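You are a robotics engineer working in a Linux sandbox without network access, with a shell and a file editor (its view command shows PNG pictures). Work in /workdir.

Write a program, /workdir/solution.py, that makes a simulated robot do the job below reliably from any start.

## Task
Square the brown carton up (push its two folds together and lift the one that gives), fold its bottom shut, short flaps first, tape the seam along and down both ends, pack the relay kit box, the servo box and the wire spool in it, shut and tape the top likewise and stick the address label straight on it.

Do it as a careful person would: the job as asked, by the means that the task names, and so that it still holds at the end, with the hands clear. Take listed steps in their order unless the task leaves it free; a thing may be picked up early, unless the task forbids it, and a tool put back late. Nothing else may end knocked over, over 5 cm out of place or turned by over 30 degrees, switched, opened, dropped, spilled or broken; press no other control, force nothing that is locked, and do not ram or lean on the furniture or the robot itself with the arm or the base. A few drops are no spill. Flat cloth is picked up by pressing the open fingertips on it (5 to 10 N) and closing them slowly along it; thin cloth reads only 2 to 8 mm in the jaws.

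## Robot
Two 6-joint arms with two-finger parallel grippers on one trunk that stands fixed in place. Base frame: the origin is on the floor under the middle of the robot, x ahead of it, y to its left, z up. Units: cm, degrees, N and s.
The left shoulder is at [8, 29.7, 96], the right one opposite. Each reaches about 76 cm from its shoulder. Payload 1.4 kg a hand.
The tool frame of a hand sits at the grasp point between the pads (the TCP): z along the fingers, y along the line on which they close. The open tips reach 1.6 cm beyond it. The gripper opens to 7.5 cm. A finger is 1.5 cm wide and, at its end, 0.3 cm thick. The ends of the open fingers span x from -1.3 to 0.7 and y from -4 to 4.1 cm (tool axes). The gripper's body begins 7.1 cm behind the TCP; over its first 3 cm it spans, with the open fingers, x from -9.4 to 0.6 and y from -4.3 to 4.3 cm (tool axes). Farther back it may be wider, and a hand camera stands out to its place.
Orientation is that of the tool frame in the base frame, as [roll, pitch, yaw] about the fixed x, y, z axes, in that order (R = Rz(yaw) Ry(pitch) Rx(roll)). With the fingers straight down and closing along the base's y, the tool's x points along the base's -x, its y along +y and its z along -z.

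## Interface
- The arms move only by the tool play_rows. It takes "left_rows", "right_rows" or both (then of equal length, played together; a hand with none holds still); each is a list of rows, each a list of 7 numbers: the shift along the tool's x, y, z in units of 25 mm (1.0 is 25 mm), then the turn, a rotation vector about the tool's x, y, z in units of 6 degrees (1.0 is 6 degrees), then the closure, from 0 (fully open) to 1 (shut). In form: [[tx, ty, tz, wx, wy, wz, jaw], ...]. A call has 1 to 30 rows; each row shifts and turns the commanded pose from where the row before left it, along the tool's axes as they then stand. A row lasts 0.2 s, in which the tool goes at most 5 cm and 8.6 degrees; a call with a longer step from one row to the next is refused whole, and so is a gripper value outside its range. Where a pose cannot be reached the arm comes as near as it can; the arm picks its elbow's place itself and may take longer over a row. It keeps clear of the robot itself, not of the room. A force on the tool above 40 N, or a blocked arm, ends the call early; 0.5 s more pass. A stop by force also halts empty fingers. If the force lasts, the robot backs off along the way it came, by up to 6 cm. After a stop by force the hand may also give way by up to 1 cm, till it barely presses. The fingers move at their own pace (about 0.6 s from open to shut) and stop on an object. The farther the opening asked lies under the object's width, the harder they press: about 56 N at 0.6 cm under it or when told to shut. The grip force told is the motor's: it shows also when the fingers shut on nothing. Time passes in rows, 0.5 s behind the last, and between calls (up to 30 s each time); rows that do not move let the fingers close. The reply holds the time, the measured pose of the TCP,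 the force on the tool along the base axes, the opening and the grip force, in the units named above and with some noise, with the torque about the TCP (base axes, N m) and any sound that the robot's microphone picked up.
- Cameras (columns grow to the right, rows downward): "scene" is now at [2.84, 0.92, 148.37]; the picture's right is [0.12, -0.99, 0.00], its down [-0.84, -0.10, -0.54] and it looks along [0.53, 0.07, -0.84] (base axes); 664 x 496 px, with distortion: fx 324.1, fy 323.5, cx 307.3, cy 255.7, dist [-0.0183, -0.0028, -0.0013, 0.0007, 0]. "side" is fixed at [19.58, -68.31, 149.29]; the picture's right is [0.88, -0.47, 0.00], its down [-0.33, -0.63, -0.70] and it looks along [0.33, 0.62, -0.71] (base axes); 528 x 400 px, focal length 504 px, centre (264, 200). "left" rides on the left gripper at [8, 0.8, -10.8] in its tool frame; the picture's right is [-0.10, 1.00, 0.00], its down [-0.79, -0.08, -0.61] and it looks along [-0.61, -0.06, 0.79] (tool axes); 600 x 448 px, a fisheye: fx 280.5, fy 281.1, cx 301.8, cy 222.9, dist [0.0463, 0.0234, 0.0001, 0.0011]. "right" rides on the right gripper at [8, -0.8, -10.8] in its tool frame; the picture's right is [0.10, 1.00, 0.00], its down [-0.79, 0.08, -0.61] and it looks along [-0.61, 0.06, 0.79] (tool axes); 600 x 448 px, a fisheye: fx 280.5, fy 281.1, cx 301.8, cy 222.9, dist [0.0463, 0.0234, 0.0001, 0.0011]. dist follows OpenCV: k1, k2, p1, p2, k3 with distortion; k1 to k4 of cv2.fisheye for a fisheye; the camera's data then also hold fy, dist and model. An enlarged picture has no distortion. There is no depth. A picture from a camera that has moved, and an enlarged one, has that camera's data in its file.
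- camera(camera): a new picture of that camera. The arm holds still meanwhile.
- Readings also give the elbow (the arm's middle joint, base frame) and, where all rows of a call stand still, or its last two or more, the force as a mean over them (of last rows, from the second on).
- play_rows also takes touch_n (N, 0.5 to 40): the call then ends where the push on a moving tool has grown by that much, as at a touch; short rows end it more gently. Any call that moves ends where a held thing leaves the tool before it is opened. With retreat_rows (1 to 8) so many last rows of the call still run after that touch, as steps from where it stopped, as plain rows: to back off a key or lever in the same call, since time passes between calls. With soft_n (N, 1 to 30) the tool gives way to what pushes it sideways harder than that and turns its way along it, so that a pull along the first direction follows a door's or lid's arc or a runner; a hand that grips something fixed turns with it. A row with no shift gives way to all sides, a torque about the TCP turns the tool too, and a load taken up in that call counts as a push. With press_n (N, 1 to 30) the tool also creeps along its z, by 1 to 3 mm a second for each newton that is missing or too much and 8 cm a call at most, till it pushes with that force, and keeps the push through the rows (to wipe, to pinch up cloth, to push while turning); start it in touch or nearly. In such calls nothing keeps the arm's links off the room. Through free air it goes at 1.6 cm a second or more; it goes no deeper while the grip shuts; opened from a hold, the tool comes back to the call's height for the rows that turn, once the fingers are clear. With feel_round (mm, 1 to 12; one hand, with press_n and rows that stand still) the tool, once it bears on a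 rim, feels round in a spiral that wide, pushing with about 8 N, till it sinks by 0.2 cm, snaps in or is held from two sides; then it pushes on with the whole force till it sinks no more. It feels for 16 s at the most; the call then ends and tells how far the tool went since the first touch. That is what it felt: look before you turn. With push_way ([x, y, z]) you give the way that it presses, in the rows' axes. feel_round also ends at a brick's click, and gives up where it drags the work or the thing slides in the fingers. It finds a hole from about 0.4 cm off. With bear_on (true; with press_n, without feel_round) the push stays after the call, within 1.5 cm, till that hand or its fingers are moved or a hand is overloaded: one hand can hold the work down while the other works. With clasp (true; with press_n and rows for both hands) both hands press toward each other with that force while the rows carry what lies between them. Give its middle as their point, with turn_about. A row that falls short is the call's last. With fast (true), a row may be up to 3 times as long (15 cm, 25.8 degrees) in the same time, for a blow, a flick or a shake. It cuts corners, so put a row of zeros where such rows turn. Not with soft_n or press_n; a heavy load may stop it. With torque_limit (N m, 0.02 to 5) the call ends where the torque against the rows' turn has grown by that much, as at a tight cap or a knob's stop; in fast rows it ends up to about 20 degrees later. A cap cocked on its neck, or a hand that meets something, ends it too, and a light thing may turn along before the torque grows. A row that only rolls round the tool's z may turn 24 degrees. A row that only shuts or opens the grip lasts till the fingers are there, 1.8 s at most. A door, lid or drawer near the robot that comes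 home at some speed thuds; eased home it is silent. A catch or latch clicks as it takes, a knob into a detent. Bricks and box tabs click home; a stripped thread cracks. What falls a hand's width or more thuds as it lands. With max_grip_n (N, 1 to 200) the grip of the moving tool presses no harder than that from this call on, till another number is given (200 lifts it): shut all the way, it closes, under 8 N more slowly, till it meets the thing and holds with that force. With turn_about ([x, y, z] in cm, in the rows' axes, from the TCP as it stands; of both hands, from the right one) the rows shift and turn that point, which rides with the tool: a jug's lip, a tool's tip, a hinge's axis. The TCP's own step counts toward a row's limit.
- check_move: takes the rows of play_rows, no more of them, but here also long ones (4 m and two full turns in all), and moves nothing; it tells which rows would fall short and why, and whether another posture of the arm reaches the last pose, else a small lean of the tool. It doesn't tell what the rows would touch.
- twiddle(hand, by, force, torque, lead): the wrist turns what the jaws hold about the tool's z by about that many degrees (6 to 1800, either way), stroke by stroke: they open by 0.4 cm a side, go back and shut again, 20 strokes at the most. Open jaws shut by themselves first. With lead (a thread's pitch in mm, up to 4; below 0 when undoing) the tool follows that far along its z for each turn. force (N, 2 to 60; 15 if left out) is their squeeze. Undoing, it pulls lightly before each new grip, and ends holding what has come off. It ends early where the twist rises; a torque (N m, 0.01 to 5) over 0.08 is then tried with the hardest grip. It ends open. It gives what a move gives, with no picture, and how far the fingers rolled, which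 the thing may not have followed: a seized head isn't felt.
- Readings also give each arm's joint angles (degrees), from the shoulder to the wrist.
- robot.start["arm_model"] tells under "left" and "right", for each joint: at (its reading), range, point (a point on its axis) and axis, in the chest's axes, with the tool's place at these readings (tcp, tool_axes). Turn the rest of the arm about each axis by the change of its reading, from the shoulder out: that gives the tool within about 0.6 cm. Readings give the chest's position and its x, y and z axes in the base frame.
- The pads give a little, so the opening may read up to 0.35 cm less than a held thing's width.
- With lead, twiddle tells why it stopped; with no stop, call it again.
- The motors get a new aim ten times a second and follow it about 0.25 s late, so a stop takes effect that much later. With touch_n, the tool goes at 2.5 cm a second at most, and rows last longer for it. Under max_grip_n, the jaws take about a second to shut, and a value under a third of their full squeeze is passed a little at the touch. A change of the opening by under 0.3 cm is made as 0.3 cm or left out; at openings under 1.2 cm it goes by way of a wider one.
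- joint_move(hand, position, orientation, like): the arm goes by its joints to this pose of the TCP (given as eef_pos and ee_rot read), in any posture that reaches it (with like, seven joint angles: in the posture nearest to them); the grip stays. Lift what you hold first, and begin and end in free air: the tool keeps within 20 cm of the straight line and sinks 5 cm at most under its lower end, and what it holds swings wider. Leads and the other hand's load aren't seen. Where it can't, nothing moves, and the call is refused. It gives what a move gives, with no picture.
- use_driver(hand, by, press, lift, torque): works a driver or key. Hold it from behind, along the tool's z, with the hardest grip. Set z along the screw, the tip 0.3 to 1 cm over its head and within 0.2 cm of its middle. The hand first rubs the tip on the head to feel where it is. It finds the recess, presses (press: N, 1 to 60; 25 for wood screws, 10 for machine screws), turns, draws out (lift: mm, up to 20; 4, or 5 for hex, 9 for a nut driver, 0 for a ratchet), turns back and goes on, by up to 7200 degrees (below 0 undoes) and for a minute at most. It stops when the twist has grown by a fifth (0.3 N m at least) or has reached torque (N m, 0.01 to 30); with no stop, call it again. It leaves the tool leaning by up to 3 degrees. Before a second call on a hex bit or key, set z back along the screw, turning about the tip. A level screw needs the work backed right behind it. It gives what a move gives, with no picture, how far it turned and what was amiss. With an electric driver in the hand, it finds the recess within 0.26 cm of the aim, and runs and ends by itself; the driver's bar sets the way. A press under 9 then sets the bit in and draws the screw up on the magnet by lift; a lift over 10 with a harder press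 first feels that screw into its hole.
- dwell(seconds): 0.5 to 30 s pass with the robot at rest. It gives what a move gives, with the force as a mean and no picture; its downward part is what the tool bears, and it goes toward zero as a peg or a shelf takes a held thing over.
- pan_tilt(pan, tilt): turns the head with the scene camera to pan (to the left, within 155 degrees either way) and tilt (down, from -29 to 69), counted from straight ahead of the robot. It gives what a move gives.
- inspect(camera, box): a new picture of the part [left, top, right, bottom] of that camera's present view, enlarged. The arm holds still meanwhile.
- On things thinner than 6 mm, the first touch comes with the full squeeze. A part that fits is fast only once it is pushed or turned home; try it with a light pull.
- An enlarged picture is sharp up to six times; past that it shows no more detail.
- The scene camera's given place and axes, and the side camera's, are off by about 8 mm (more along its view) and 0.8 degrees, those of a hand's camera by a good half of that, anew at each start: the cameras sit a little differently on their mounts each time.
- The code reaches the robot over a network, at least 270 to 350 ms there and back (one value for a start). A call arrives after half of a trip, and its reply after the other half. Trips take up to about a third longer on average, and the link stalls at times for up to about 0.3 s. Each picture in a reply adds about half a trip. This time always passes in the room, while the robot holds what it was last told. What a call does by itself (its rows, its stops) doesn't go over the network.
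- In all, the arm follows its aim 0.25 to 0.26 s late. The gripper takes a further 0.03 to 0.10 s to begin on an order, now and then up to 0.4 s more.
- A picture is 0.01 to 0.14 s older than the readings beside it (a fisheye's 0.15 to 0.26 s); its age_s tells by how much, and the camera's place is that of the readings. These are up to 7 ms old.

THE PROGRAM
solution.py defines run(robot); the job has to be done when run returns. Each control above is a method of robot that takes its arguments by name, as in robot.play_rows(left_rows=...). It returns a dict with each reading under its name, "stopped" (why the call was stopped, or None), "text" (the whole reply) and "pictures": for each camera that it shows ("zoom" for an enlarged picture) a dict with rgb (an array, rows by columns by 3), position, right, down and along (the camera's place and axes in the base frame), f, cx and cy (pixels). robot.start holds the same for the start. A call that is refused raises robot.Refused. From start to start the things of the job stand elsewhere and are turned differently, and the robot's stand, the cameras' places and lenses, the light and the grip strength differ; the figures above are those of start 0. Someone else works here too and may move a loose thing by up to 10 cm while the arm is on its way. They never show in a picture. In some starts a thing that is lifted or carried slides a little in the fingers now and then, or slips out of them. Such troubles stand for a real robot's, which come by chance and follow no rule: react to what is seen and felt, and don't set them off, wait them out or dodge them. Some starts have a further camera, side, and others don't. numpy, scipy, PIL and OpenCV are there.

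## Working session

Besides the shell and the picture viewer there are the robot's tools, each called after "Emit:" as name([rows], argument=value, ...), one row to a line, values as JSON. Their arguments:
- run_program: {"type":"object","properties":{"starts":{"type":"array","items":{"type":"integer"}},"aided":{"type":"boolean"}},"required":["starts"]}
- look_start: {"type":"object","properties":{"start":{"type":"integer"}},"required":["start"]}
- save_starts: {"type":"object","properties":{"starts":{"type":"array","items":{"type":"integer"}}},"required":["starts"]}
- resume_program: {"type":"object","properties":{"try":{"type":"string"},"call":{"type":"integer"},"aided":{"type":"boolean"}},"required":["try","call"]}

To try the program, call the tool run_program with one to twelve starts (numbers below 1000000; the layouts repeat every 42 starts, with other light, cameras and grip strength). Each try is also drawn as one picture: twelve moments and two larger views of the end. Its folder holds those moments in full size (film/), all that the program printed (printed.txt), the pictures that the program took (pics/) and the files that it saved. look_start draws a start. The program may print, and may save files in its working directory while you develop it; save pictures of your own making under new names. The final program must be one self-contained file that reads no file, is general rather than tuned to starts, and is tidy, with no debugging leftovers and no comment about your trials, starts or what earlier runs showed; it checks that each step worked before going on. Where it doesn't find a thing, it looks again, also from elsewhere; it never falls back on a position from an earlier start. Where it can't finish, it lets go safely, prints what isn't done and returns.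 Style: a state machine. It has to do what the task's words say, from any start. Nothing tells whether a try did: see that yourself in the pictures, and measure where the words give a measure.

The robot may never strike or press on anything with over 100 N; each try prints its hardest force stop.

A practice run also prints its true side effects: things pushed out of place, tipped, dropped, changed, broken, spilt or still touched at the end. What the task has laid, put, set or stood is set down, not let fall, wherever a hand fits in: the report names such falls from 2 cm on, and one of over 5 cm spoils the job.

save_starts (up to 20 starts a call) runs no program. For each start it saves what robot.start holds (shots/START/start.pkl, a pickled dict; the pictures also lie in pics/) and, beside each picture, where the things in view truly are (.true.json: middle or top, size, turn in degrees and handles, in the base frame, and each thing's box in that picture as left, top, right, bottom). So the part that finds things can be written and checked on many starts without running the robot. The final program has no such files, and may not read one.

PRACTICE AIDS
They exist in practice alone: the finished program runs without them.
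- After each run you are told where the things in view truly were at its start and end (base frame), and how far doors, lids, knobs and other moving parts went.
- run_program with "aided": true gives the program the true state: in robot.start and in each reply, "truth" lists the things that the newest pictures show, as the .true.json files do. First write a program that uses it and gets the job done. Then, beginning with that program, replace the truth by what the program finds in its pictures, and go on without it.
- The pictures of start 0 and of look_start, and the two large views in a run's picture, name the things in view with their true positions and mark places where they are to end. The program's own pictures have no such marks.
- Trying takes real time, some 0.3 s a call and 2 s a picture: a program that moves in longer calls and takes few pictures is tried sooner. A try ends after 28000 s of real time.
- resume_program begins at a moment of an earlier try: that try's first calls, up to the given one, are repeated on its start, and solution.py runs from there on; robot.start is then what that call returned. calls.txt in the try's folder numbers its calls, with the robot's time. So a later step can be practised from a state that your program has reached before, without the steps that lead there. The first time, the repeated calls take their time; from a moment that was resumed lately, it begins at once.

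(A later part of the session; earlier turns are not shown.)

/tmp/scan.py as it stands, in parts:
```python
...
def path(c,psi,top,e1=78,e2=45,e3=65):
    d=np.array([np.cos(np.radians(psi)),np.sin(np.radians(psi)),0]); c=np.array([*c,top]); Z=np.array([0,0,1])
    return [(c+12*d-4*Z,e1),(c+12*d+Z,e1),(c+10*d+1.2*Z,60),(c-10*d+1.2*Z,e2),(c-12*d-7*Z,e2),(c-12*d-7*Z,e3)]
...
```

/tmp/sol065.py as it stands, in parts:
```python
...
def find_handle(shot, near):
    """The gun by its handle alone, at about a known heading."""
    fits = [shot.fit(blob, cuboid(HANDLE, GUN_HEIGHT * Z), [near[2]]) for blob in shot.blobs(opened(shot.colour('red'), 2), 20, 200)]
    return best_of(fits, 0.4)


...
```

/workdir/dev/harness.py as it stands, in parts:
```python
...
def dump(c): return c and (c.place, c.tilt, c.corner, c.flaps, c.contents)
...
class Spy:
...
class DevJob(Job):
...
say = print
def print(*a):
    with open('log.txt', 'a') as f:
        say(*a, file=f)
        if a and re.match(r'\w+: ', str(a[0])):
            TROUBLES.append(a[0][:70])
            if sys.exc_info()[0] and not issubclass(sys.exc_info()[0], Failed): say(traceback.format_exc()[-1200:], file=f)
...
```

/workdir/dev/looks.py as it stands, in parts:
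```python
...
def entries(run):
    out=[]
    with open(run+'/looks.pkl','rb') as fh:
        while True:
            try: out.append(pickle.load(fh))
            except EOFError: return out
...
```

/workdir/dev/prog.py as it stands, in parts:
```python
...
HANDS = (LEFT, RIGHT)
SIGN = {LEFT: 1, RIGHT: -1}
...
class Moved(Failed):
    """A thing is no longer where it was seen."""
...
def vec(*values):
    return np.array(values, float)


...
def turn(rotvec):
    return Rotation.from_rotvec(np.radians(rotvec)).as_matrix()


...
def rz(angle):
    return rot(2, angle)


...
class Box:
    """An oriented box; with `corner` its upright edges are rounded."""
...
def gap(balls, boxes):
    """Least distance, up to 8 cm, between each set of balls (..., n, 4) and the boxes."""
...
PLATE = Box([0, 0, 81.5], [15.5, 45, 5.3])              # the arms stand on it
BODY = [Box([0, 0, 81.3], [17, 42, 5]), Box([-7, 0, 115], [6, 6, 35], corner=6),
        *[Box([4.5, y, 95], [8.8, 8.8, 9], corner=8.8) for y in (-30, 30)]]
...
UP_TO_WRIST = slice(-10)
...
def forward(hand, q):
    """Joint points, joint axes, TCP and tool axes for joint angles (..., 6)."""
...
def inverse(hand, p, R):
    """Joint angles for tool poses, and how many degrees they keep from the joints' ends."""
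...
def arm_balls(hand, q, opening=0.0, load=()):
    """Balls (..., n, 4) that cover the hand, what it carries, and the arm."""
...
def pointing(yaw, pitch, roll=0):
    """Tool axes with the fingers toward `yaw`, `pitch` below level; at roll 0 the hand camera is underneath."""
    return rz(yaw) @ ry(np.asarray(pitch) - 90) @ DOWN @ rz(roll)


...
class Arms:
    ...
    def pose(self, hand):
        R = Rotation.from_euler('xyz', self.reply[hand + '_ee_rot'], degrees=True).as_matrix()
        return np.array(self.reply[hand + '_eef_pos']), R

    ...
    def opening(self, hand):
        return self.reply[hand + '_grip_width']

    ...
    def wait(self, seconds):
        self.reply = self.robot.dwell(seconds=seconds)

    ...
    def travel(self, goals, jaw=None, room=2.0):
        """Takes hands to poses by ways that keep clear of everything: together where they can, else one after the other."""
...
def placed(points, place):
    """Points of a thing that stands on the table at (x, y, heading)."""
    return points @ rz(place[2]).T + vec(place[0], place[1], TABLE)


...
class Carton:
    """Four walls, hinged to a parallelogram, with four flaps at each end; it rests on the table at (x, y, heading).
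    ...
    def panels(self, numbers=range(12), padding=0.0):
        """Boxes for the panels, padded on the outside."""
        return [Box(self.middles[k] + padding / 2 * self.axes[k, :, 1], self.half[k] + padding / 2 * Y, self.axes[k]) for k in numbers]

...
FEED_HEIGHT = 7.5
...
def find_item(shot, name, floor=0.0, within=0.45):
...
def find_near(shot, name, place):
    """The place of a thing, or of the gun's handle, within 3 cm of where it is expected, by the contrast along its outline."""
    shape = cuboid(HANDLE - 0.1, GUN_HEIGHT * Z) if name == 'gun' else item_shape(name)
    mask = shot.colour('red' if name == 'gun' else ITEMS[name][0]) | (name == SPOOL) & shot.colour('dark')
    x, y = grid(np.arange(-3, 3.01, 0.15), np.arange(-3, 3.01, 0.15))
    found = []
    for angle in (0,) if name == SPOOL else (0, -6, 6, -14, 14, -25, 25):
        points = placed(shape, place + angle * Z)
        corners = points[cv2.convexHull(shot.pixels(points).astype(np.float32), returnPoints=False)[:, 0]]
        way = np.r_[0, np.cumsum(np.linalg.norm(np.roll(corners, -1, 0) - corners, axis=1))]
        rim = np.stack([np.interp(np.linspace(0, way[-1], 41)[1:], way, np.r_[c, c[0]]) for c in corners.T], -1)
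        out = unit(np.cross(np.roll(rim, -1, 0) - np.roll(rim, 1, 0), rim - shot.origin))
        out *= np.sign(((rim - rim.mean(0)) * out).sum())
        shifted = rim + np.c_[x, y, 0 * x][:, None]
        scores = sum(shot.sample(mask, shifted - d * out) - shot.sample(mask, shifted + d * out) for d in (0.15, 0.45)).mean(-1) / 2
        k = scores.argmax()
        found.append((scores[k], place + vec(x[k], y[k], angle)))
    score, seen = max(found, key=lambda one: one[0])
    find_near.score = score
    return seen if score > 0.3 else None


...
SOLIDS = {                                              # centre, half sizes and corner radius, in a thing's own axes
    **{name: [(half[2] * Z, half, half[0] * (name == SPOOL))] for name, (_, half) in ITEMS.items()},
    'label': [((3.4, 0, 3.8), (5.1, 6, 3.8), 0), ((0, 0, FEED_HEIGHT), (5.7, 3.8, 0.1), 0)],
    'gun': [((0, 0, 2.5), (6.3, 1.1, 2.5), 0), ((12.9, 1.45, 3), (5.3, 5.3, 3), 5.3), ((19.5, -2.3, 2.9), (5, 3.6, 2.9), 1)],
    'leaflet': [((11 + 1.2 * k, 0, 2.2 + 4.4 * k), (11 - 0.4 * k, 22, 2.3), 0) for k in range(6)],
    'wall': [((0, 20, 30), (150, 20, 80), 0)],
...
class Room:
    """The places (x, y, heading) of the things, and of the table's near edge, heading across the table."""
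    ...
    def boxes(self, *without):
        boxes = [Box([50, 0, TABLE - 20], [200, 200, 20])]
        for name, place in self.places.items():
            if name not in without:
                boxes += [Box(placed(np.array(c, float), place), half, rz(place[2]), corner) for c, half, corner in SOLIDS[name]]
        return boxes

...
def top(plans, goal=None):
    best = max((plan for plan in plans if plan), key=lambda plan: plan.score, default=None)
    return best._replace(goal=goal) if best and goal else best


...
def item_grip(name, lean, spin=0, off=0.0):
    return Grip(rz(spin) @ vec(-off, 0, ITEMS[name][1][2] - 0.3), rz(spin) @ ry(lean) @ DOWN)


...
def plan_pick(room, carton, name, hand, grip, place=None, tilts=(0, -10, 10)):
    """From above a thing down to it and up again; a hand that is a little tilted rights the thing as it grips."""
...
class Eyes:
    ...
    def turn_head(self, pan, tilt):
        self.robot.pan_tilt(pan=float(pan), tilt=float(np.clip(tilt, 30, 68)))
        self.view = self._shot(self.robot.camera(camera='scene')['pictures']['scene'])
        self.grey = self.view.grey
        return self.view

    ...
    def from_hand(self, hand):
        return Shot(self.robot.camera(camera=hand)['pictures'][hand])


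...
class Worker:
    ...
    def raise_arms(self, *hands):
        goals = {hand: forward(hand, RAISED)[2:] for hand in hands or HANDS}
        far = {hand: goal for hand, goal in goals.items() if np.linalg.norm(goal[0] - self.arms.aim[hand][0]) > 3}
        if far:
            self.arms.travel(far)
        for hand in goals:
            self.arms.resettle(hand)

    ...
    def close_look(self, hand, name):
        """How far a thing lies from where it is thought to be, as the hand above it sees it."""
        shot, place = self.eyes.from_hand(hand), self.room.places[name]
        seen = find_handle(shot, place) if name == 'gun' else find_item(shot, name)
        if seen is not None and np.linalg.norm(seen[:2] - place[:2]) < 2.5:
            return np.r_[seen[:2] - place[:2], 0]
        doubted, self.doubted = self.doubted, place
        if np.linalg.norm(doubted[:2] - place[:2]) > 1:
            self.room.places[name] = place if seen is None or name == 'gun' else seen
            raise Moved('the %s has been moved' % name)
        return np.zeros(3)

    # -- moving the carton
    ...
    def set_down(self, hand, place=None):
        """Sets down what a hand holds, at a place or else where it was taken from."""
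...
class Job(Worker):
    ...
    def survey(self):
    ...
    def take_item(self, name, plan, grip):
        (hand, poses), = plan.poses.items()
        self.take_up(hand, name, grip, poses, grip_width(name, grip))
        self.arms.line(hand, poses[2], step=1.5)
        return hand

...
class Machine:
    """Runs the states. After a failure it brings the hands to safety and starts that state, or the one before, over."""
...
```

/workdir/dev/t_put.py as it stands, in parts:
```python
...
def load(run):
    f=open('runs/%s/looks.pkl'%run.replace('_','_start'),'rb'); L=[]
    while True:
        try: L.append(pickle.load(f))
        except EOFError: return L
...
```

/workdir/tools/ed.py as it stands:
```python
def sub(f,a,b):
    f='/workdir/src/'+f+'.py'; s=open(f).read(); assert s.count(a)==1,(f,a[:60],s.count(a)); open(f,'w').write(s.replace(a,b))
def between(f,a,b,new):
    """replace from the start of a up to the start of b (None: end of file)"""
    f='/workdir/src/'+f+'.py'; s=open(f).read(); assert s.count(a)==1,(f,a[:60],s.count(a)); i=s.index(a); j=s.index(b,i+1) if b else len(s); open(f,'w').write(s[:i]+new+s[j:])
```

```bash
cd /workdir; python3 dev/looks.py 068_82:52,53,54,55,58 068_10:89,91,94,95,106 068_60:9,10 4; grep -E '^@4(5[0-9]|6[0-5]) ' runs/068_start10/text.txt | cut -c1-170; grep -A1 -E '^(fold_long|check_in)' runs/068_start10/log.txt | grep 'in rel' | tail -2;  grep -E '^@75 |^@76 ' runs/068_start82/text.txt | cut -c1-200; grep -E 'SHORT' runs/068_start{60,82}/log.txt | sed 's/.*degrees)//' 
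```

```text
@451 play_rows {} l m[47.3 -7.3 84.5] aim[47.7 -7.6 84.9] F[10.  -4.2 -2.6] w0.0 r m[ 31.1 -20.6  90.2] aim[ 31.4 -20.7  90.4] F[ 0.4 -1.1  2.6] w0.0 
@452 play_rows {} l m[47.4 -7.4 84.5] aim[47.7 -7.6 84.9] F[ 8.9 -3.6 -3.2] w0.0 r m[ 34.6 -18.4  92.1] aim[ 34.9 -18.6  92.6] F[-2.2 -2.5 -1.3] w0.0 
@453 play_rows {} l m[47.4 -7.4 84.5] aim[47.7 -7.6 84.9] F[ 9.3 -2.8 -3.5] w0.0 r m[ 34.8 -18.3  91.3] aim[ 34.5 -18.7  91.1] F[-4.5 -3.   2.4] w0.0 
@454 play_rows {} l m[47.5 -7.4 84.5] aim[47.7 -7.6 84.9] F[ 7.7 -3.  -1.4] w0.0 r m[ 35.5 -17.8  91.1] aim[ 35.4 -18.2  90.9] F[-6.7 -3.2  3.6] w0.0 
@455 play_rows {} l m[47.7 -7.5 84.7] aim[47.7 -7.6 84.9] F[-3.4  1.2 -1.6] w0.0 r m[ 36.5 -17.3  90.9] aim[ 36.3 -17.8  90.5] F[-5.2 -3.4  4.4] w0.0 
@456 play_rows {} l m[47.8 -7.5 84.7] aim[47.7 -7.6 84.9] F[-2.7  1.8 -1.5] w0.0 r m[ 37.2 -16.8  90.3] aim[ 36.8 -17.4  89.8] F[-5.6 -3.1  4.3] w0.0 
@457 play_rows {} l m[47.8 -7.5 84.7] aim[47.7 -7.6 84.9] F[-3.   1.7 -2.3] w0.0 r m[ 37.5 -16.7  89.3] aim[ 37.2 -17.1  88.9] F[-5.7 -3.4  4. ] w0.0 
@458 play_rows {} l m[47.8 -7.5 84.7] aim[47.7 -7.6 84.9] F[-1.9  1.8 -1.2] w0.0 r m[ 38.2 -16.2  88.7] aim[ 38.5 -16.3  88.8] F[-7.3 -4.8  4.9] w0.0 
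@459 play_rows {} l m[47.8 -7.5 84.8] aim[47.7 -7.6 84.9] F[-2.3  1.2  0.1] w0.0 r m[ 38.8 -15.8  88. ] aim[ 39.1 -16.   88.1] F[-3.2 -2.9  6. ] w0.0 
@460 play_rows {} l m[47.8 -7.5 84.8] aim[47.7 -7.6 84.9] F[-1.3  0.4 -0.9] w0.0 r m[ 39.2 -15.5  87.1] aim[ 39.2 -15.8  86.9] F[-2.4 -1.3  6.7] w0.0 
@461 play_rows {} l m[47.8 -7.5 84.8] aim[47.7 -7.6 84.9] F[-1.   1.4 -2. ] w0.0 r m[ 39.5 -15.3  86.2] aim[ 38.9 -15.9  85.4] F[-4.2 -1.   6.7] w0.0 
@462 play_rows {} l m[47.8 -7.5 84.8] aim[47.7 -7.6 84.9] F[-1.4  0.7 -0.6] w0.0 r m[ 39.5 -15.4  86.1] aim[ 38.2 -16.2  84.8] F[1.5 1.5 5.9] w0.0 
@463 dwell {'seconds': 25} l m[47.8 -7.5 84.8] aim[47.7 -7.6 84.9] F[ 0.9 -0.4 -0.9] w0.0 r m[ 39.5 -15.4  86.1] aim[ 38.2 -16.2  84.8] F[-0.2  0.8  5. ] w0.0 
@464 play_rows {} l m[49.5 -6.5 85. ] aim[49.4 -6.5 84.9] F[-11.2   4.    1.7] w0.0 r m[ 39.5 -15.4  86.1] aim[ 38.2 -16.2  84.8] F[-0.4 -1.2  4.8] w0.0 
@465 play_rows {} l m[49.5 -6.4 85. ] aim[49.4 -6.5 84.9] F[-9.1  2.7  1.8] w0.0 r m[ 34.3 -18.9  91.7] aim[ 33.8 -19.1  91.5] F[3.8 1.9 1.7] w0.0 
  in rel[ 5.5 -3.3  1.9  2.6  0. ] ser[ 0.4  3.4  2.  -5.4  4. ]
  in rel[-6.4  2.1  1.9  4.9  0. ] ser[ -1.8  -4.    2.  -11.1   4. ] wir[ 1.9  3.6  1.9 -9.1  6. ]
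@75 play_rows {} l m[ 42.6  29.9 140.2] aim[ 42.6  30.  140.1] F[1.2 0.7 0.4] w0.0 r m[ 23.6 -11.8  86.7] aim[ 23.7 -11.1  85.7] F[ 0.7 -1.3 -3.4] w7.0 stopped in row 20 (right hand): the arm was bloc
@76 play_rows {} l m[ 42.6  29.9 140.2] aim[ 42.6  29.9 140.2] F[-0.4 -0.3  1.2] w0.0 r m[ 23.4 -12.1  86.3] aim[ 23.7 -11.1  85.7] F[-0.9 -1.   5.8] w7.0 
 [array([  0., -10.,   0.,  60.,  35.,  90.,  -1.]), array([ 75., -10.,   0., 149.,  32., 128., -20.])]
 [array([  0., -10.,   0.,  60.,  35.,  90.,  -1.]), array([ 75., -10.,   0., 149.,  31., 128., -20.])]
 [array([  0., -10.,   0.,  60.,  35.,  90.,  -0.]), array([ 75., -10.,   0., 150.,  29., 128., -21.])]
 [array([  0., -10.,   0.,  60.,  35.,  90.,  -0.]), array([ 75., -10.,   0., 150.,  27., 128., -21.])]
 [array([  0., -10.,   0.,  60.,  35.,  90.,  -0.]), array([ 75., -10.,   0., 150.,  27., 128., -21.])]
 [array([  0., -10.,   0.,  60.,  35.,  90.,  -0.]), array([ 75.,  -9.,   0., 149.,  29., 128., -20.])]
 [array([  0., -10.,   0.,  60.,  35.,  90.,  -0.]), array([ 75.,  -9.,   0., 150.,  28., 129., -20.])]
 [array([  0., -10.,   0.,  60.,  35.,  90.,  -0.]), array([ 75.,  -9.,   0., 150.,  28., 129., -20.])]
 [array([  0., -10.,   0.,  60.,  35.,  90.,  -0.]), array([ 75., -10.,   0., 150.,  29., 128., -20.])]
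 [array([  0., -10.,   0.,  60.,  35.,  90.,  -0.]), array([ 75., -10.,   0., 150.,  27., 128., -21.])]
 [array([  0., -10.,   0.,  60.,  35.,  90.,  -0.]), array([ 75., -10.,   0., 150.,  27., 128., -21.])]
 [array([ -0., -10.,   0.,  60.,  34.,  89.,   0.]), array([ 71., -11.,   0., 153.,  11., 121., -32.])]
 [array([ -0., -10.,   0.,  60.,  34.,  89.,   0.]), array([ 71., -11.,   0., 153.,  11., 121., -32.])]
 [array([ -0., -10.,   0.,  60.,  34.,  89.,   0.]), array([ 71., -10.,   0., 153.,   9., 122., -31.])]
```

View /workdir/view/m.png

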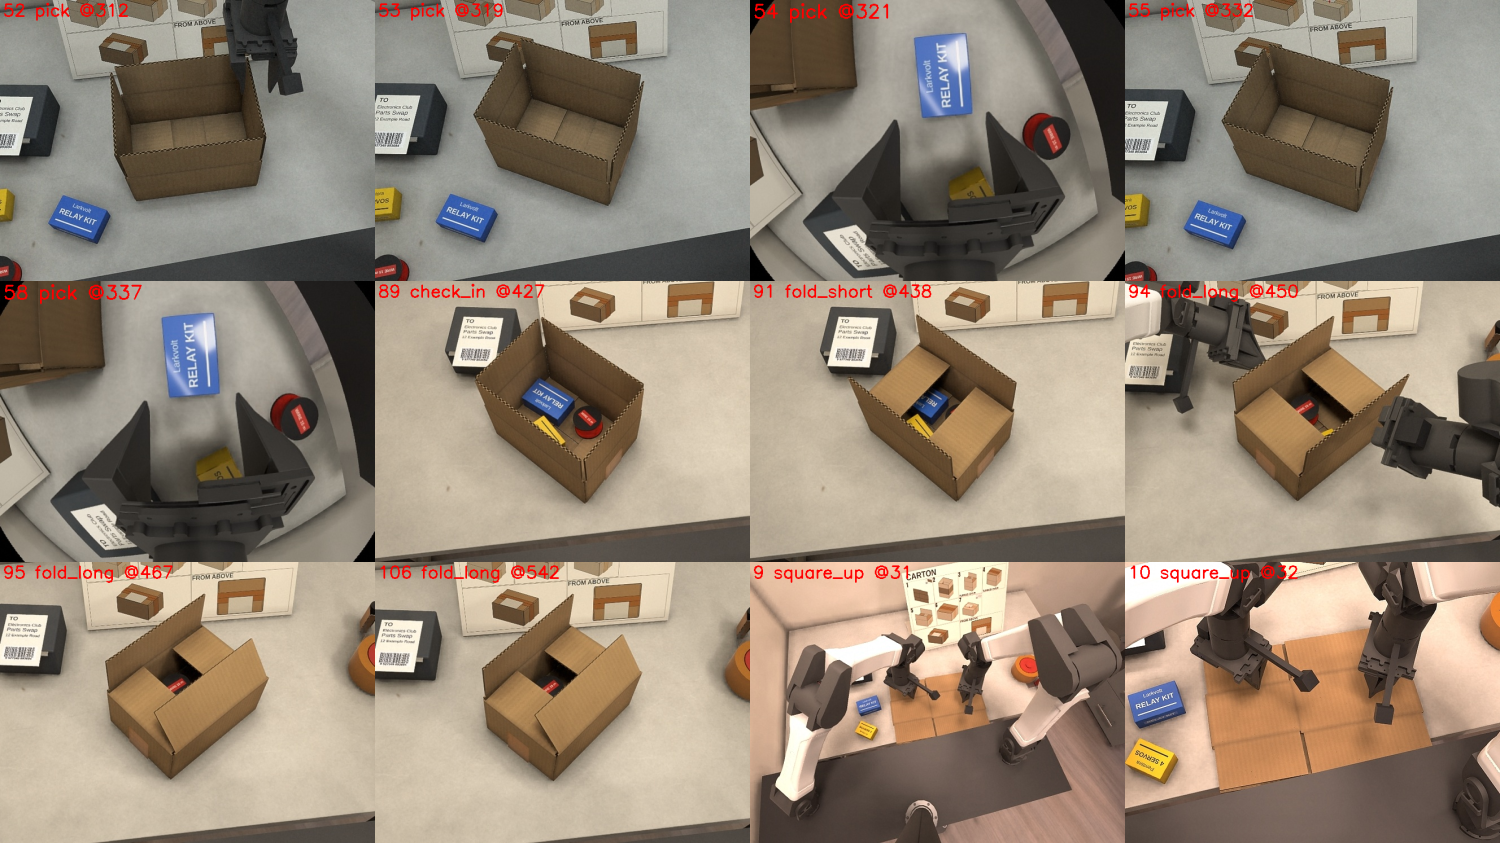

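```bash
cd /workdir; cat src/f_calibrate.py; cat tools/build.py; cat > /tmp/v.py <<'EOF'
import sys; sys.path.insert(0,'/workdir/dev')
from looks import *
e=entries('/workdir/runs/068_start82')[54]
p,R=e[7]['left']; r=Room(); r.places=e[6]
print(e[6]); print({k:(v.get('centre'),v.get('yaw')) for k,v in e[9].items() if 'carton' not in k})
print(Rotation.from_matrix(R).as_euler('xyz',degrees=True))
for pp in (vec(29.4,21.4,80),vec(29.2,20.8,78.5),vec(28.9,20.3,76.7)):
    b=arm_balls('left',inverse('left',pp,R)[0],7.5)
    print(pp,{n:round(float(min(gap(b,[Box(placed(np.array(c,float),pl),h,rz(pl[2]),co)]) for c,h,co in SOLIDS[n])),1) for n,pl in e[6].items()},'plate',gap(b[UP_TO_WRIST],[PLATE]),'body',[round(float(gap(b[UP_TO_WRIST],[x])),1) for x in BODY],'carton',gap(b,Carton(*e[8]).panels()))
EOF
python3 /tmp/v.py
```

```text
def matches(first, second, usable):
    """Pixel pairs of the same features in two pictures from nearly one place."""
    u, v = np.meshgrid(np.arange(0, first.width, 1.0), np.arange(0, first.height, 1.0))
    source = second.pixels(first.origin + 85 * first.rays(np.stack([u, v], -1))).astype(np.float32)
    inside = ((source > 2) & (source < (second.width - 3, second.height - 3))).all(-1)
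    images = [first.light.astype(np.float32), cv2.remap(second.light.astype(np.float32), source, None, cv2.INTER_CUBIC)]
    a, b = (np.clip(128 + 200 * (image - cv2.GaussianBlur(image, (0, 0), 6)), 0, 255).astype(np.uint8) for image in images)
    start = cv2.goodFeaturesToTrack(a, 400, 0.01, 5, mask=cv2.erode((inside & usable).astype(np.uint8), disc(9)), blockSize=5)
    if start is None:
        return np.zeros((0, 2)), np.zeros((0, 2))
    end, found, _ = cv2.calcOpticalFlowPyrLK(a, b, start, None, winSize=(13, 13), maxLevel=2)
    back, found_back, _ = cv2.calcOpticalFlowPyrLK(b, a, end, None, winSize=(13, 13), maxLevel=2)
    good = (found & found_back)[:, 0].astype(bool) & (np.abs(back - start).max((1, 2)) < 0.2)
    return start[good, 0].astype(float), second.pixels(first.origin + 85 * first.rays(end[good, 0].astype(float)))


def find_mount(shots, usable):
    """How the head camera sits on its mount, from pictures at several pans and tilts.

    Every feature fixes the direction in which it shifts; those that lie on the table also fix by how much."""
    pairs = [(other, *matches(shots[0], other, usable)) for other in shots[1:]]

    def misfit(mount):
        first, parts = shots[0].mounted(mount), []
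        for other, here, there in pairs:
            rays = first.rays(here)
            on_table = first.origin + rays * (TABLE + 1 - first.origin[2]) / np.minimum(rays[:, 2:], -0.1)
            expected = other.mounted(mount).pixels(on_table)
            way = unit(other.pixels(on_table + rays) - expected)
            off = there - expected
            parts += [off[:, 0] * way[:, 1] - off[:, 1] * way[:, 0], 0.5 * (off * way).sum(-1)]
        return np.concatenate(parts + [0.2 * mount])

    mount = np.zeros(6)
    for spread in (1.5, 0.3):
        mount = optimize.least_squares(misfit, mount, loss='cauchy', f_scale=spread).x
    return mount


"""build.py -> dev/prog.py;  build.py final -> solution.py;  build.py dev 'python code' -> solution.py with the harness"""
import glob,sys
s=''.join(open(f).read() for f in sorted(glob.glob('/workdir/src/*.py'))).rstrip()+'\n'
open('/workdir/dev/prog.py','w').write(s)
if sys.argv[1:2]==['final']: open('/workdir/solution.py','w').write(s)
if sys.argv[1:2]==['dev']: open('/workdir/solution.py','w').write(s+open('/workdir/dev/harness.py').read()+'\n'.join(open(a).read() if a.endswith('.py') else a for a in sys.argv[2:])+'\n')
print(len(s.split('\n')),'lines')
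{'label': array([ 45.4,  28.7, -10.6]), 'servo box': array([33.4, 32.7, 90. ]), 'wire spool': array([ 21.5,  30.3, 133.6]), 'wall': array([21.3, 44.8, -0.3]), 'leaflet': array([57.1,  0.8, -0.3]), 'gun': array([ 28.7, -56.5,  18.6]), 'relay kit box': array([28.4, 18.1, 60.8])}
{'relay kit box': ([28.5, 18.1, 75.5], -119.0), 'servo box': ([33.3, 32.9, 75.7], -94.0), 'wire spool': ([21.5, 30.6, 75.6], 92.0), 'address label': ([45.4, 28.8, 81.5], -101.0), 'label feeder': ([47.9, 28.3, 77.7], -101.0)}
[-179.6  -19.3 -120. ]
[29.4 21.4 80. ] {'label': 0.2, 'servo box': 4.4, 'wire spool': 4.9, 'wall': 8.0, 'leaflet': 8.0, 'gun': 8.0, 'relay kit box': 1.4} plate 8.0 body [7.7, 8.0, 8.0, 8.0] carton 7.254837984428478
[29.2 20.8 78.5] {'label': -0.5, 'servo box': 3.0, 'wire spool': 4.2, 'wall': 8.0, 'leaflet': 8.0, 'gun': 8.0, 'relay kit box': 0.4} plate 8.0 body [7.5, 8.0, 8.0, 8.0] carton 6.780371563976561
[28.9 20.3 76.7] {'label': 0.8, 'servo box': 1.7, 'wire spool': 3.1, 'wall': 8.0, 'leaflet': 8.0, 'gun': 8.0, 'relay kit box': 0.4} plate 8.0 body [7.2, 8.0, 8.0, 8.0] carton 6.464317040621823
```

```bash
cd /workdir; cat > dev/x_err.py <<'EOF'
def run(robot):
    spy = Spy(robot); spy.job = job = DevJob(spy); job.machine = m = Machine(job)
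    job.survey(); arms = job.arms; out = []
    rng = np.random.default_rng(1)
    for hand in HANDS:
        cands = [(top([plan_pick(job.room, job.carton, n, hand, g, tilts=[0])], g), n) for n in ('relay kit box', 'servo box') for g in [item_grip(n, l) for l in (0, -15, -30, -45)]]
        cands = [c for c in cands if c[0]]
        if not cands: continue
        plan, name = max(cands, key=lambda c: c[0].score - .01 * abs(c[0].goal.R[2, 0]))
        try: job.take_item(name, plan, plan.goal)
        except Failed as e: say(e); continue
        job.eyes.turn_head(0, 57)
        n = 0
        while n < 70:
            p = vec(rng.uniform(30, 52), rng.uniform(-20, 20) + 8 * SIGN[hand], rng.uniform(86, 100)); R = pointing(rng.uniform(-180, 180), rng.uniform(20, 90), rng.uniform(-180, 180))
            q, spare = inverse(hand, p, R)
            b = arm_balls(hand, q, 6, arms.load[hand])
            if spare < 6 or not 30 < q[4] < 150 or q[2] > 138 or gap(b, job.room.boxes()) < 3 or gap(b[UP_TO_WRIST], BODY) < 3: continue
            try: arms.travel({hand: (p, R)})
            except Failed: continue
            arms.wait(0.6); n += 1
            r = arms.reply; T = {t['name']: t for t in r.get('truth') or []}
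            out.append((hand, name, r[hand + '_joint angles'], arms.pose(hand), arms.aim[hand], T.get(name), arms.opening(hand)))
            if n % 10 == 1: job.eyes.turn_head(0, 57)
        job.set_down(hand); job.raise_arms()
        pickle.dump((out, robot.start['arm_model']), open('err.pkl', 'wb'))
    say(len(out), sum(o[5] is not None for o in out))
    robot.pan_tilt(pan=150, tilt=-25)
EOF
cat > /tmp/e.py <<'EOF'
from ed import *
sub('e_things','    find_near.score = score\n','')
sub('j_worker','''        shot, place = self.eyes.from_hand(hand), self.room.places[name]
        seen = find_handle(shot, place) if name == 'gun' else find_item(shot, name)
        if seen is not None and np.linalg.norm(seen[:2] - place[:2]) < 2.5:
            return np.r_[seen[:2] - place[:2], 0]
        doubted, self.doubted = self.doubted, place
        if np.linalg.norm(doubted[:2] - place[:2]) > 1:
            self.room.places[name] = place if seen is None or name == 'gun' else seen
            raise Moved('the %s has been moved' % name)
        return np.zeros(3)
''','''        place = self.room.places[name]
        seen = find_near(self.eyes.from_hand(hand), name, place)
        off = np.zeros(3) if seen is None else seen - place
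        if seen is None or np.linalg.norm(off[:2]) > 2.5 or abs(off[2]) > 20:
            doubted, self.doubted = self.doubted, place
            if np.linalg.norm(doubted[:2] - place[:2]) > 1:
                raise Moved('the %s is not where it was' % name)
        return off * (X + Y)
''')
sub('g_room',"((0, 0, FEED_HEIGHT), (5.7, 3.8, 0.1), 0)]","((0, 0, 3.8), (5.7, 3.8, 3.8), 0)]")
EOF
PYTHONPATH=tools python3 /tmp/e.py; python3 tools/build.py dev dev/x_err.py
```

```text
2392 lines
```

Emit:
run_program(starts=[1,10,4], aided=true)

```text
start 1: the program ran to its end; ended at 449 s after 177 calls; force stops 0; side effects: none; picture: runs/069_start1/film.png
truly, at the start (base frame, cm): relay kit box middle [48.1, 17.3, 75.5], turned -75.0 degrees; brown carton inside top [49.4, -6.6, 81.8], turned -108.0 degrees; servo box middle [38.6, 17.2, 75.7], turned 132.0 degrees; wire spool middle [33.8, 4.4, 75.6], turned 9.0 degrees; address label middle [60.1, 17.9, 81.5], turned -90.0 degrees; brown carton back bottom flap middle [40.6, -19.5, 75.1], turned to 0.0 degrees (shut 90.0, open 0.0); brown carton left bottom flap middle [46.4, -2.5, 74.8], turned to 0.0 degrees (shut 90.0, open 0.0); brown carton right bottom flap middle [40.1, -22.5, 74.4], turned to -0.0 degrees (shut 90.0, open 0.0); brown carton front bottom flap middle [45.2, -5.3, 74.2], turned to 0.0 degrees (shut 90.0, open 0.0); label feeder middle [62.7, 17.9, 77.7], turned -90.0 degrees; brown carton back wall middle [49.1, -22.2, 75.1], turned to 178.0 degrees (shut 90.0, open 0.0); brown carton left wall middle [54.5, -5.1, 74.8], turned to 2.0 degrees (shut 90.0, open 0.0); brown carton right wall middle [48.1, -25.1, 74.4], turned to 2.0 degrees (shut 90.0, open 0.0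); brown carton back top flap middle [57.5, -25.0, 75.1], turned to 0.0 degrees (shut 90.0, open 0.0); brown carton left top flap middle [62.6, -7.7, 74.8], turned to 0.0 degrees (shut 90.0, open 0.0); brown carton front top flap middle [62.1, -10.7, 74.2], turned to 0.0 degrees (shut 90.0, open 0.0)
truly, at the end (base frame, cm): brown carton middle [53.6, -8.0, 74.2], turned -108.0 degrees; relay kit box middle [48.1, 17.3, 75.5], turned -75.0 degrees; brown carton inside top [49.4, -6.6, 81.8], turned -108.0 degrees; servo box middle [38.0, 17.7, 75.7], turned 136.0 degrees; wire spool middle [33.8, 4.4, 75.6], turned 9.0 degrees; address label middle [60.1, 17.9, 81.5], turned -90.0 degrees
truly, parts that move: brown carton back bottom flap turns from 90 (shut) to 0 (open) degrees: 0 at the start, 0 to 0 on the way, 0 at the end; brown carton left bottom flap turns from 90 (shut) to 0 (open) degrees: 0 at the start, 0 to 0 on the way, 0 at the end; brown carton right bottom flap turns from 90 (shut) to 0 (open) degrees: -0 at the start, -0 to -0 on the way, -0 at the end; brown carton front bottom flap turns from 90 (shut) to 0 (open) degrees: 0 at the start, 0 to 0 on the way, 0 at the end; brown carton back wall turns from 90 (shut) to 0 (open) degrees: 178 at the start, 178 to 178 on the way, 178 at the end; brown carton left wall turns from 90 (shut) to 0 (open) degrees: 2 at the start, 2 to 2 on the way, 2 at the end; brown carton right wall turns from 90 (shut) to 0 (open) degrees: 2 at the start, 2 to 2 on the way, 2 at the end; brown carton back top flap turns from 90 (shut) to 0 (open) degrees: 0 at the start, 0 to 0 on the way, 0 at the end
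70 70

start 10: the program ran to its end; ended at 451 s after 178 calls; force stops 0; side effects: none; picture: runs/069_start10/film.png
truly, at the start (base frame, cm): brown carton middle [37.9, -4.9, 74.2], turned -85.0 degrees; relay kit box middle [44.9, 36.7, 75.5], turned 142.0 degrees; brown carton inside top [33.5, -5.2, 81.8], turned -85.0 degrees; servo box middle [36.4, 17.6, 75.7], turned 147.0 degrees; wire spool middle [47.2, 18.3, 75.6], turned 147.0 degrees; address label middle [56.6, 14.5, 81.5], turned -99.0 degrees; brown carton left bottom flap middle [29.2, -2.6, 74.8], turned to 0.0 degrees (shut 90.0, open 0.0); brown carton front bottom flap middle [29.1, -5.6, 74.2], turned to 0.0 degrees (shut 90.0, open 0.0); brown carton left wall middle [37.7, -1.9, 74.8], turned to 2.0 degrees (shut 90.0, open 0.0); brown carton back bottom flap middle [30.4, -20.6, 75.1], turned to 0.0 degrees (shut 90.0, open 0.0); brown carton back wall middle [39.2, -19.8, 75.1], turned to 178.0 degrees (shut 90.0, open 0.0); brown carton right bottom flap middle [31.0, -23.5, 74.4], turned to -0.0 degrees (shut 90.0, open 0.0); brown carton left top flap middle [46.1, -1.1, 74.8], turned to 0.0 degrees (shut 90.0, open 0.0); brown carton front top flap middle [46.8, -4.1, 74.2], turned to 0.0 degrees (shut 90.0, open 0.0); brown carton right wall middle [39.5, -22.8, 74.4], turned to 2.0 degrees (shut 90.0, open 0.0); label feeder middle [59.2, 14.1, 77.7], turned -99.0 degrees
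truly, at the end (base frame, cm): brown carton middle [37.9, -4.9, 74.2], turned -85.0 degrees; relay kit box middle [44.7, 37.1, 75.5], turned 142.0 degrees; brown carton inside top [33.5, -5.2, 81.8], turned -85.0 degrees; servo box middle [36.4, 17.6, 75.7], turned 147.0 degrees; wire spool middle [47.2, 18.3, 75.6], turned 147.0 degrees; address label middle [56.6, 14.5, 81.5], turned -99.0 degrees
truly, parts that move: brown carton left bottom flap turns from 90 (shut) to 0 (open) degrees: 0 at the start, 0 to 0 on the way, 0 at the end; brown carton front bottom flap turns from 90 (shut) to 0 (open) degrees: 0 at the start, 0 to 0 on the way, 0 at the end; brown carton left wall turns from 90 (shut) to 0 (open) degrees: 2 at the start, 2 to 2 on the way, 2 at the end; brown carton back bottom flap turns from 90 (shut) to 0 (open) degrees: 0 at the start, 0 to 0 on the way, 0 at the end; brown carton back wall turns from 90 (shut) to 0 (open) degrees: 178 at the start, 178 to 178 on the way, 178 at the end; brown carton right bottom flap turns from 90 (shut) to 0 (open) degrees: -0 at the start, -0 to -0 on the way, -0 at the end; brown carton left top flap turns from 90 (shut) to 0 (open) degrees: 0 at the start, 0 to 0 on the way, 0 at the end; brown carton front top flap turns from 90 (shut) to 0 (open) degrees: 0 at the start, 0 to 0 on the way, 0 at the end
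70 70

start 4: the program ran to its end; ended at 450 s after 178 calls; force stops 0; side effects: none; picture: runs/069_start4/film.png
truly, at the start (base frame, cm): brown carton middle [35.7, -1.9, 74.2], turned -77.0 degrees; relay kit box middle [44.3, 20.9, 75.5], turned 175.0 degrees; brown carton inside top [31.3, -2.9, 81.8], turned -77.0 degrees; servo box middle [42.4, 31.6, 75.7], turned -139.0 degrees; wire spool middle [29.9, 36.4, 75.6], turned 130.0 degrees; address label middle [55.3, 20.9, 81.5], turned -96.0 degrees; brown carton left bottom flap middle [26.8, -0.8, 74.8], turned to 0.0 degrees (shut 90.0, open 0.0); brown carton front bottom flap middle [27.0, -3.8, 74.2], turned to 0.0 degrees (shut 90.0, open 0.0); brown carton left wall middle [35.0, 1.0, 74.8], turned to 2.0 degrees (shut 90.0, open 0.0); brown carton back bottom flap middle [30.3, -18.5, 75.1], turned to 0.0 degrees (shut 90.0, open 0.0); brown carton left top flap middle [43.3, 2.9, 74.8], turned to 0.0 degrees (shut 90.0, open 0.0); brown carton back wall middle [39.0, -16.5, 75.1], turned to 178.0 degrees (shut 90.0, open 0.0); brown carton front top flap middle [44.4, 0.0, 74.2], turned to 0.0 degrees (shut 90.0, open 0.0); brown carton right bottom flap middle [31.4, -21.3, 74.4], turned to -0.0 degrees (shut 90.0, open 0.0); brown carton right wall middle [39.6, -19.5, 74.4], turned to 2.0 degrees (shut 90.0, open 0.0); brown carton back top flap middle [47.6, -14.6, 75.1], turned to 0.0 degrees (shut 90.0, open 0.0)
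truly, at the end (base frame, cm): brown carton middle [35.7, -1.9, 74.2], turned -77.0 degrees; relay kit box middle [44.3, 20.9, 75.5], turned 175.0 degrees; brown carton inside top [31.3, -2.9, 81.8], turned -77.0 degrees; servo box middle [41.6, 32.5, 75.7], turned -139.0 degrees; wire spool middle [29.9, 36.4, 75.6], turned 130.0 degrees; address label middle [55.3, 20.9, 81.5], turned -96.0 degrees
truly, parts that move: brown carton left bottom flap turns from 90 (shut) to 0 (open) degrees: 0 at the start, 0 to 0 on the way, 0 at the end; brown carton front bottom flap turns from 90 (shut) to 0 (open) degrees: 0 at the start, 0 to 0 on the way, 0 at the end; brown carton left wall turns from 90 (shut) to 0 (open) degrees: 2 at the start, 2 to 2 on the way, 2 at the end; brown carton back bottom flap turns from 90 (shut) to 0 (open) degrees: 0 at the start, 0 to 0 on the way, 0 at the end; brown carton left top flap turns from 90 (shut) to 0 (open) degrees: 0 at the start, 0 to 0 on the way, 0 at the end; brown carton back wall turns from 90 (shut) to 0 (open) degrees: 178 at the start, 178 to 178 on the way, 178 at the end; brown carton front top flap turns from 90 (shut) to 0 (open) degrees: 0 at the start, 0 to 0 on the way, 0 at the end; brown carton right bottom flap turns from 90 (shut) to 0 (open) degrees: -0 at the start, -0 to -0 on the way, -0 at the end
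70 70
```

```bash
cd /workdir; cat > dev/t_err.py <<'EOF'
import sys,pickle; sys.path.insert(0,'/workdir/dev')
from prog import *
np.set_printoptions(precision=1,suppress=True,linewidth=200,legacy='1.25')
for st in (1,10,4):
    out,model=pickle.load(open('/workdir/runs/069_start%d/err.pkl'%st,'rb'))
    if st==1: print(out[0][5])
    hand=out[0][0]
    q=np.array([np.delete(o[2],2) for o in out]); P=np.array([o[3][0] for o in out]); R=np.array([o[3][1] for o in out]); T=np.array([o[5]['centre'] for o in out])
    qi=inverse(hand,P,R)[0]
    print(st,'q-qi',(q-qi).mean(0),(q-qi).std(0))
    pts,ax,_,_=forward(hand,qi); com=P+R@vec(-3,0,-11); tq=np.cross(ax,(com[:,None]-pts)/100)@(-9*Z)
    def fit(name,n,f):
        r=optimize.least_squares(lambda x:np.r_[(f(x)-T).ravel(),.02*x],np.zeros(n)); e=np.linalg.norm(f(r.x)-T,axis=1)
        print('  ',name,'rms %.2f max %.2f'%(np.sqrt((e**2).mean()),e.max()),r.x)
    def fk(qq,off): _,_,p,RR=forward(hand,qq); return p+RR@off
    fit('tool',3,lambda x:fk(qi,x))
    fit('tool+base',6,lambda x:fk(qi,x[:3])+x[3:])
    fit('tool+dq45',5,lambda x:fk(qi+np.r_[0,0,0,x[3:5],0],x[:3]))
    fit('tool+dq',8,lambda x:fk(qi+np.r_[x[3:8],0],x[:3]))
    fit('tool+dq+grav',12,lambda x:fk(qi+np.r_[x[3:8],0]+tq*np.r_[0,x[8:12],0],x[:3]))
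    fit('tool+dq+base',11,lambda x:fk(qi+np.r_[x[3:8],0],x[:3])+x[8:])
    fit('tool+dq+gain',13,lambda x:fk(qi+np.r_[x[3:8],0]+(qi-vec(10,20,86,70,90,0))*np.r_[x[8:13],0]/100,x[:3]))
EOF
python3 dev/t_err.py
```

```text
{'name': 'servo box', 'centre': [52.3, 16.3, 93.2], 'size': [6.4, 4.6, 3.4], 'yaw': -52.0, 'tilt': 58, 'foot_top_z': [89.1, 97.3]}
1 q-qi [ 0.  0.  0.  0. -0.  0.] [0.  0.  0.1 0.1 0.1 0.1]
   tool rms 1.69 max 3.34 [ 0.8 -0.3  2.5]
   tool+base rms 1.10 max 2.41 [ 0.7 -0.5  2.4  0.1  1.3 -0.4]
   tool+dq45 rms 1.27 max 3.32 [ 0.5 -0.5  2.6  2.1  2.2]
   tool+dq rms 0.81 max 1.50 [ 0.5 -0.3  2.4 -2.6  2.1 -2.4  4.4 -2.6]
   tool+dq+grav rms 0.68 max 1.37 [ 0.5 -0.3  2.9 -2.7  3.  -4.6  4.9 -2.7 -0.4  0.6  2.7  1.4]
   tool+dq+base rms 0.56 max 1.43 [ 0.4 -0.3  2.  -0.6  0.  -1.5  6.2 -2.9  1.8  0.7 -1.2]
   tool+dq+gain rms 0.66 max 1.41 [ 0.4 -0.3  2.8 -2.2  2.1 -3.4  4.8 -2.5 -1.6 -4.1 -2.5 -6.5 -2.4]
10 q-qi [0. 0. 0. 0. 0. 0.] [0.  0.  0.1 0.1 0.  0. ]
   tool rms 0.59 max 1.24 [-0.2  0.1  1.6]
   tool+base rms 0.46 max 1.06 [-0.3  0.   1.3  0.1  0.3 -0.4]
   tool+dq45 rms 0.53 max 1.22 [-0.3  0.1  1.6  0.7  0.3]
   tool+dq rms 0.28 max 0.51 [-0.3  0.1  1.3 -1.1  0.9 -0.6  1.  -2. ]
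   tool+dq+grav rms 0.22 max 0.47 [-0.3  0.1  1.5 -1.2  0.  -0.7  0.8 -2.   0.1  0.1  1.3  0.1]
   tool+dq+base rms 0.19 max 0.42 [-0.4  0.1  1.2 -0.6  0.5  0.2  1.2 -2.   0.6  0.1 -0. ]
   tool+dq+gain rms 0.20 max 0.37 [-0.4  0.1  1.3 -0.9  1.1 -0.9  1.1 -1.9 -1.  -0.5 -0.3 -1.8  0.1]
4 q-qi [-0. -0.  0.  0. -0. -0.] [0.  0.  0.1 0.1 0.  0. ]
   tool rms 0.78 max 1.98 [0.2 0.  2.4]
   tool+base rms 0.70 max 1.80 [ 0.2 -0.   2.2 -0.1  0.3 -0.3]
   tool+dq45 rms 0.71 max 1.87 [ 0.1  0.1  2.4  0.8 -0.4]
   tool+dq rms 0.35 max 0.63 [ 0.1  0.2  2.2 -1.6  0.7 -0.4  1.  -3.5]
   tool+dq+grav rms 0.31 max 0.53 [ 0.1  0.2  2.4 -1.7  0.1 -0.4  0.8 -3.5  0.1  0.   1.3 -0.3]
   tool+dq+base rms 0.29 max 0.63 [ 0.1  0.2  2.1 -0.9  0.3  0.1  1.3 -3.6  0.6  0.3 -0.1]
   tool+dq+gain rms 0.30 max 0.53 [ 0.1  0.2  2.3 -1.5  0.8 -0.5  0.9 -3.4 -0.5 -0.5 -0.6 -2.   0.3]
```

```bash
cd /workdir; cat > dev/t_err.py <<'EOF'
import sys,pickle; sys.path.insert(0,'/workdir/dev')
from prog import *
np.set_printoptions(precision=1,suppress=True,linewidth=200,legacy='1.25')
for st in (1,10,4):
    out,model=pickle.load(open('/workdir/runs/069_start%d/err.pkl'%st,'rb'))
    hand=out[0][0]
    P=np.array([o[3][0] for o in out]); R=np.array([o[3][1] for o in out]); T=np.array([o[5]['centre'] for o in out]); tilt=np.array([o[5].get('tilt',0) for o in out])
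    qi=inverse(hand,P,R)[0]
    pts,ax,_,_=forward(hand,qi); com=P+R@vec(-3,0,-11); tq=np.cross(ax,(com[:,None]-pts)/100)@(-9*Z)
    def fit(name,n,f,show=False):
        def res(x):
            p,RR=f(x[2:]); up=RR@(turn(vec(x[0],x[1],0))@-Z)
            return np.c_[p-T,0.25*(np.degrees(np.arccos(np.clip(up[:,2],-1,1)))-tilt)]
        r=optimize.least_squares(lambda x:np.r_[res(x).ravel(),.02*x],np.zeros(n+2)); E=res(r.x); e=np.linalg.norm(E[:,:3],axis=1)
        print(st,name,'rms %.2f max %.2f tilt %.1f'%(np.sqrt((e**2).mean()),e.max(),4*E[:,3].std()),r.x)
        if show: print(np.einsum('nij,ni->nj',R,E[:,:3]).reshape(7,10,3).mean(1).T, E[:,:3].std(0))
    def fk(qq,off,b=0): _,_,p,RR=forward(hand,qq); return p+RR@off+b,RR
    fit('tool',3,lambda x:fk(qi,x))
    fit('dq',9,lambda x:fk(qi+x[3:9],x[:3]))
    fit('dq+base',12,lambda x:fk(qi+x[3:9],x[:3],x[9:]),True)
    fit('dq+base+grav',17,lambda x:fk(qi+x[3:9]+tq*np.r_[0,x[12:]],x[:3],x[9:12]))
    fit('dq+base+sign',15,lambda x:fk(qi+x[3:9]+np.tanh(tq*20)*np.r_[0,0,0,x[12:]],x[:3],x[9:12]))
    fit('dq+base+gain',18,lambda x:fk(qi+x[3:9]+(qi-vec(10,20,86,70,90,0))*x[12:]/100,x[:3],x[9:12]))
    def tilted(x):
        q=qi+x[3:9]; pts,ax,p,RR=forward(hand,q); E=turn(np.r_[x[12:14],0])
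        hub=pts[:,4]; R2=RR@E
        return hub+np.einsum('nij,nj->ni',R2,np.einsum('nij,ni->nj',RR,p-hub)+x[:3])+x[9:12],R2
    fit('dq+base+flange',14,tilted)
EOF
python3 dev/t_err.py
```

```text
1 tool rms 1.69 max 3.34 tilt 5.2 [-1.4 -9.   0.8 -0.3  2.5]
1 dq rms 0.81 max 1.48 tilt 4.6 [ -2.  -10.8   0.5  -0.3   2.4  -2.5   2.2  -2.5   4.5  -2.3   0. ]
1 dq+base rms 0.57 max 1.56 tilt 4.6 [ -2.1 -10.9   0.4  -0.3   2.1  -0.5  -0.2  -1.3   6.   -2.5   0.    1.7   0.7  -1.2]
[[-0.1 -0.   0.1  0.1  0.   0.1  0. ]
 [-0.   0.1 -0.  -0.  -0.  -0.   0.1]
 [ 0.6  0.4  0.4 -0.1 -0.1 -0.4 -0.9]] [0.2 0.3 0.4]
1 dq+base+grav rms 0.56 max 1.40 tilt 4.6 [ -2.1 -10.9   0.5  -0.3   2.4  -0.7   0.6  -1.7   5.5  -2.5   0.    1.5   0.7  -0.6  -0.1   0.1   1.    1.3  23.8]
1 dq+base+sign rms 0.57 max 1.36 tilt 4.5 [ -2.  -10.8   0.5  -0.3   2.5  -0.4  -0.1  -1.    5.3  -2.4   0.    1.7   0.7  -0.5   0.4   0.7   2.7]
1 dq+base+gain rms 0.55 max 1.46 tilt 4.6 [ -2.1 -10.9   0.4  -0.3   2.1  -0.3   1.3  -3.5   6.4  -2.5   0.    1.2   1.   -1.2  -1.5  -0.9   0.6  -0.8   0.3  -1.9]
1 dq+base+flange rms 0.57 max 1.56 tilt 4.6 [-1.1 -5.7  2.1 -0.6  1.5 -0.5 -0.2 -1.3  6.  -2.5  0.   1.7  0.7 -1.2 -1.  -5.2]
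10 tool rms 0.59 max 1.24 tilt 1.1 [-0.7  0.9 -0.2  0.1  1.6]
10 dq rms 0.29 max 0.54 tilt 0.5 [-1.3  0.3 -0.3  0.1  1.3 -1.   0.9 -0.6  1.1 -1.5 -0. ]
10 dq+base rms 0.21 max 0.53 tilt 0.5 [-1.3  0.2 -0.4  0.1  1.2 -0.5  0.2  0.5  0.9 -1.5 -0.   0.6  0.1 -0.1]
[[-0.1  0.   0.   0.  -0.  -0.   0. ]
 [ 0.   0.  -0.  -0.  -0.   0.   0. ]
 [ 0.  -0.1  0.   0.   0.1 -0.  -0. ]] [0.1 0.1 0.2]
10 dq+base+grav rms 0.18 max 0.39 tilt 0.5 [-1.3  0.3 -0.4  0.1  1.3 -0.6 -1.3  1.3  0.9 -1.5 -0.   0.6 -0.  -0.2  0.3 -0.3  1.1  0.2  4.8]
10 dq+base+sign rms 0.20 max 0.46 tilt 0.5 [-1.3  0.2 -0.3  0.1  1.3 -0.6  0.4  0.5  0.6 -1.5 -0.   0.5  0.   0.1  0.2  0.   0.7]
10 dq+base+gain rms 0.18 max 0.39 tilt 0.5 [-1.3  0.3 -0.4  0.1  1.3 -0.6 -0.2  0.3  1.1 -1.5 -0.   0.6 -0.  -0.3  0.   0.8 -0.4 -1.6 -0.1 -0.6]
10 dq+base+flange rms 0.21 max 0.53 tilt 0.5 [-0.7  0.2 -0.4 -0.1  1.2 -0.5  0.2  0.5  0.9 -1.5  0.   0.6  0.1 -0.1 -0.6  0. ]
4 tool rms 0.78 max 1.98 tilt 2.3 [ 0.4 -4.5  0.2  0.   2.4]
4 dq rms 0.35 max 0.69 tilt 1.2 [-0.4 -5.   0.1  0.2  2.2 -1.5  0.7 -0.4  1.  -3.2 -0. ]
4 dq+base rms 0.30 max 0.71 tilt 1.2 [-0.4 -5.   0.1  0.2  2.1 -0.9  0.1  0.2  1.1 -3.3 -0.   0.5  0.3 -0.2]
[[-0.1  0.   0.  -0.  -0.   0.   0. ]
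 [-0.   0.  -0.  -0.  -0.  -0.   0. ]
 [ 0.3  0.1  0.2  0.2 -0.1 -0.3 -0.3]] [0.1 0.1 0.2]
4 dq+base+grav rms 0.28 max 0.60 tilt 1.2 [-0.3 -5.1  0.1  0.2  2.3 -1.  -0.4  0.4  0.9 -3.3 -0.   0.5  0.2 -0.1  0.1 -0.1  0.8  0.   7.2]
4 dq+base+sign rms 0.29 max 0.63 tilt 1.2 [-0.3 -5.   0.1  0.2  2.3 -0.9  0.3  0.3  0.8 -3.3 -0.   0.5  0.2  0.1  0.2  0.1  1.1]
4 dq+base+gain rms 0.28 max 0.61 tilt 1.2 [-0.4 -5.   0.1  0.2  2.1 -0.8  0.5 -0.7  1.4 -3.2 -0.   0.3  0.3 -0.3 -0.6  0.2  0.1 -0.8  0.4 -0.6]
4 dq+base+flange rms 0.30 max 0.71 tilt 1.2 [-0.2 -2.6  0.9  0.1  1.9 -0.9  0.1  0.2  1.1 -3.3 -0.   0.5  0.3 -0.2 -0.2 -2.5]
```

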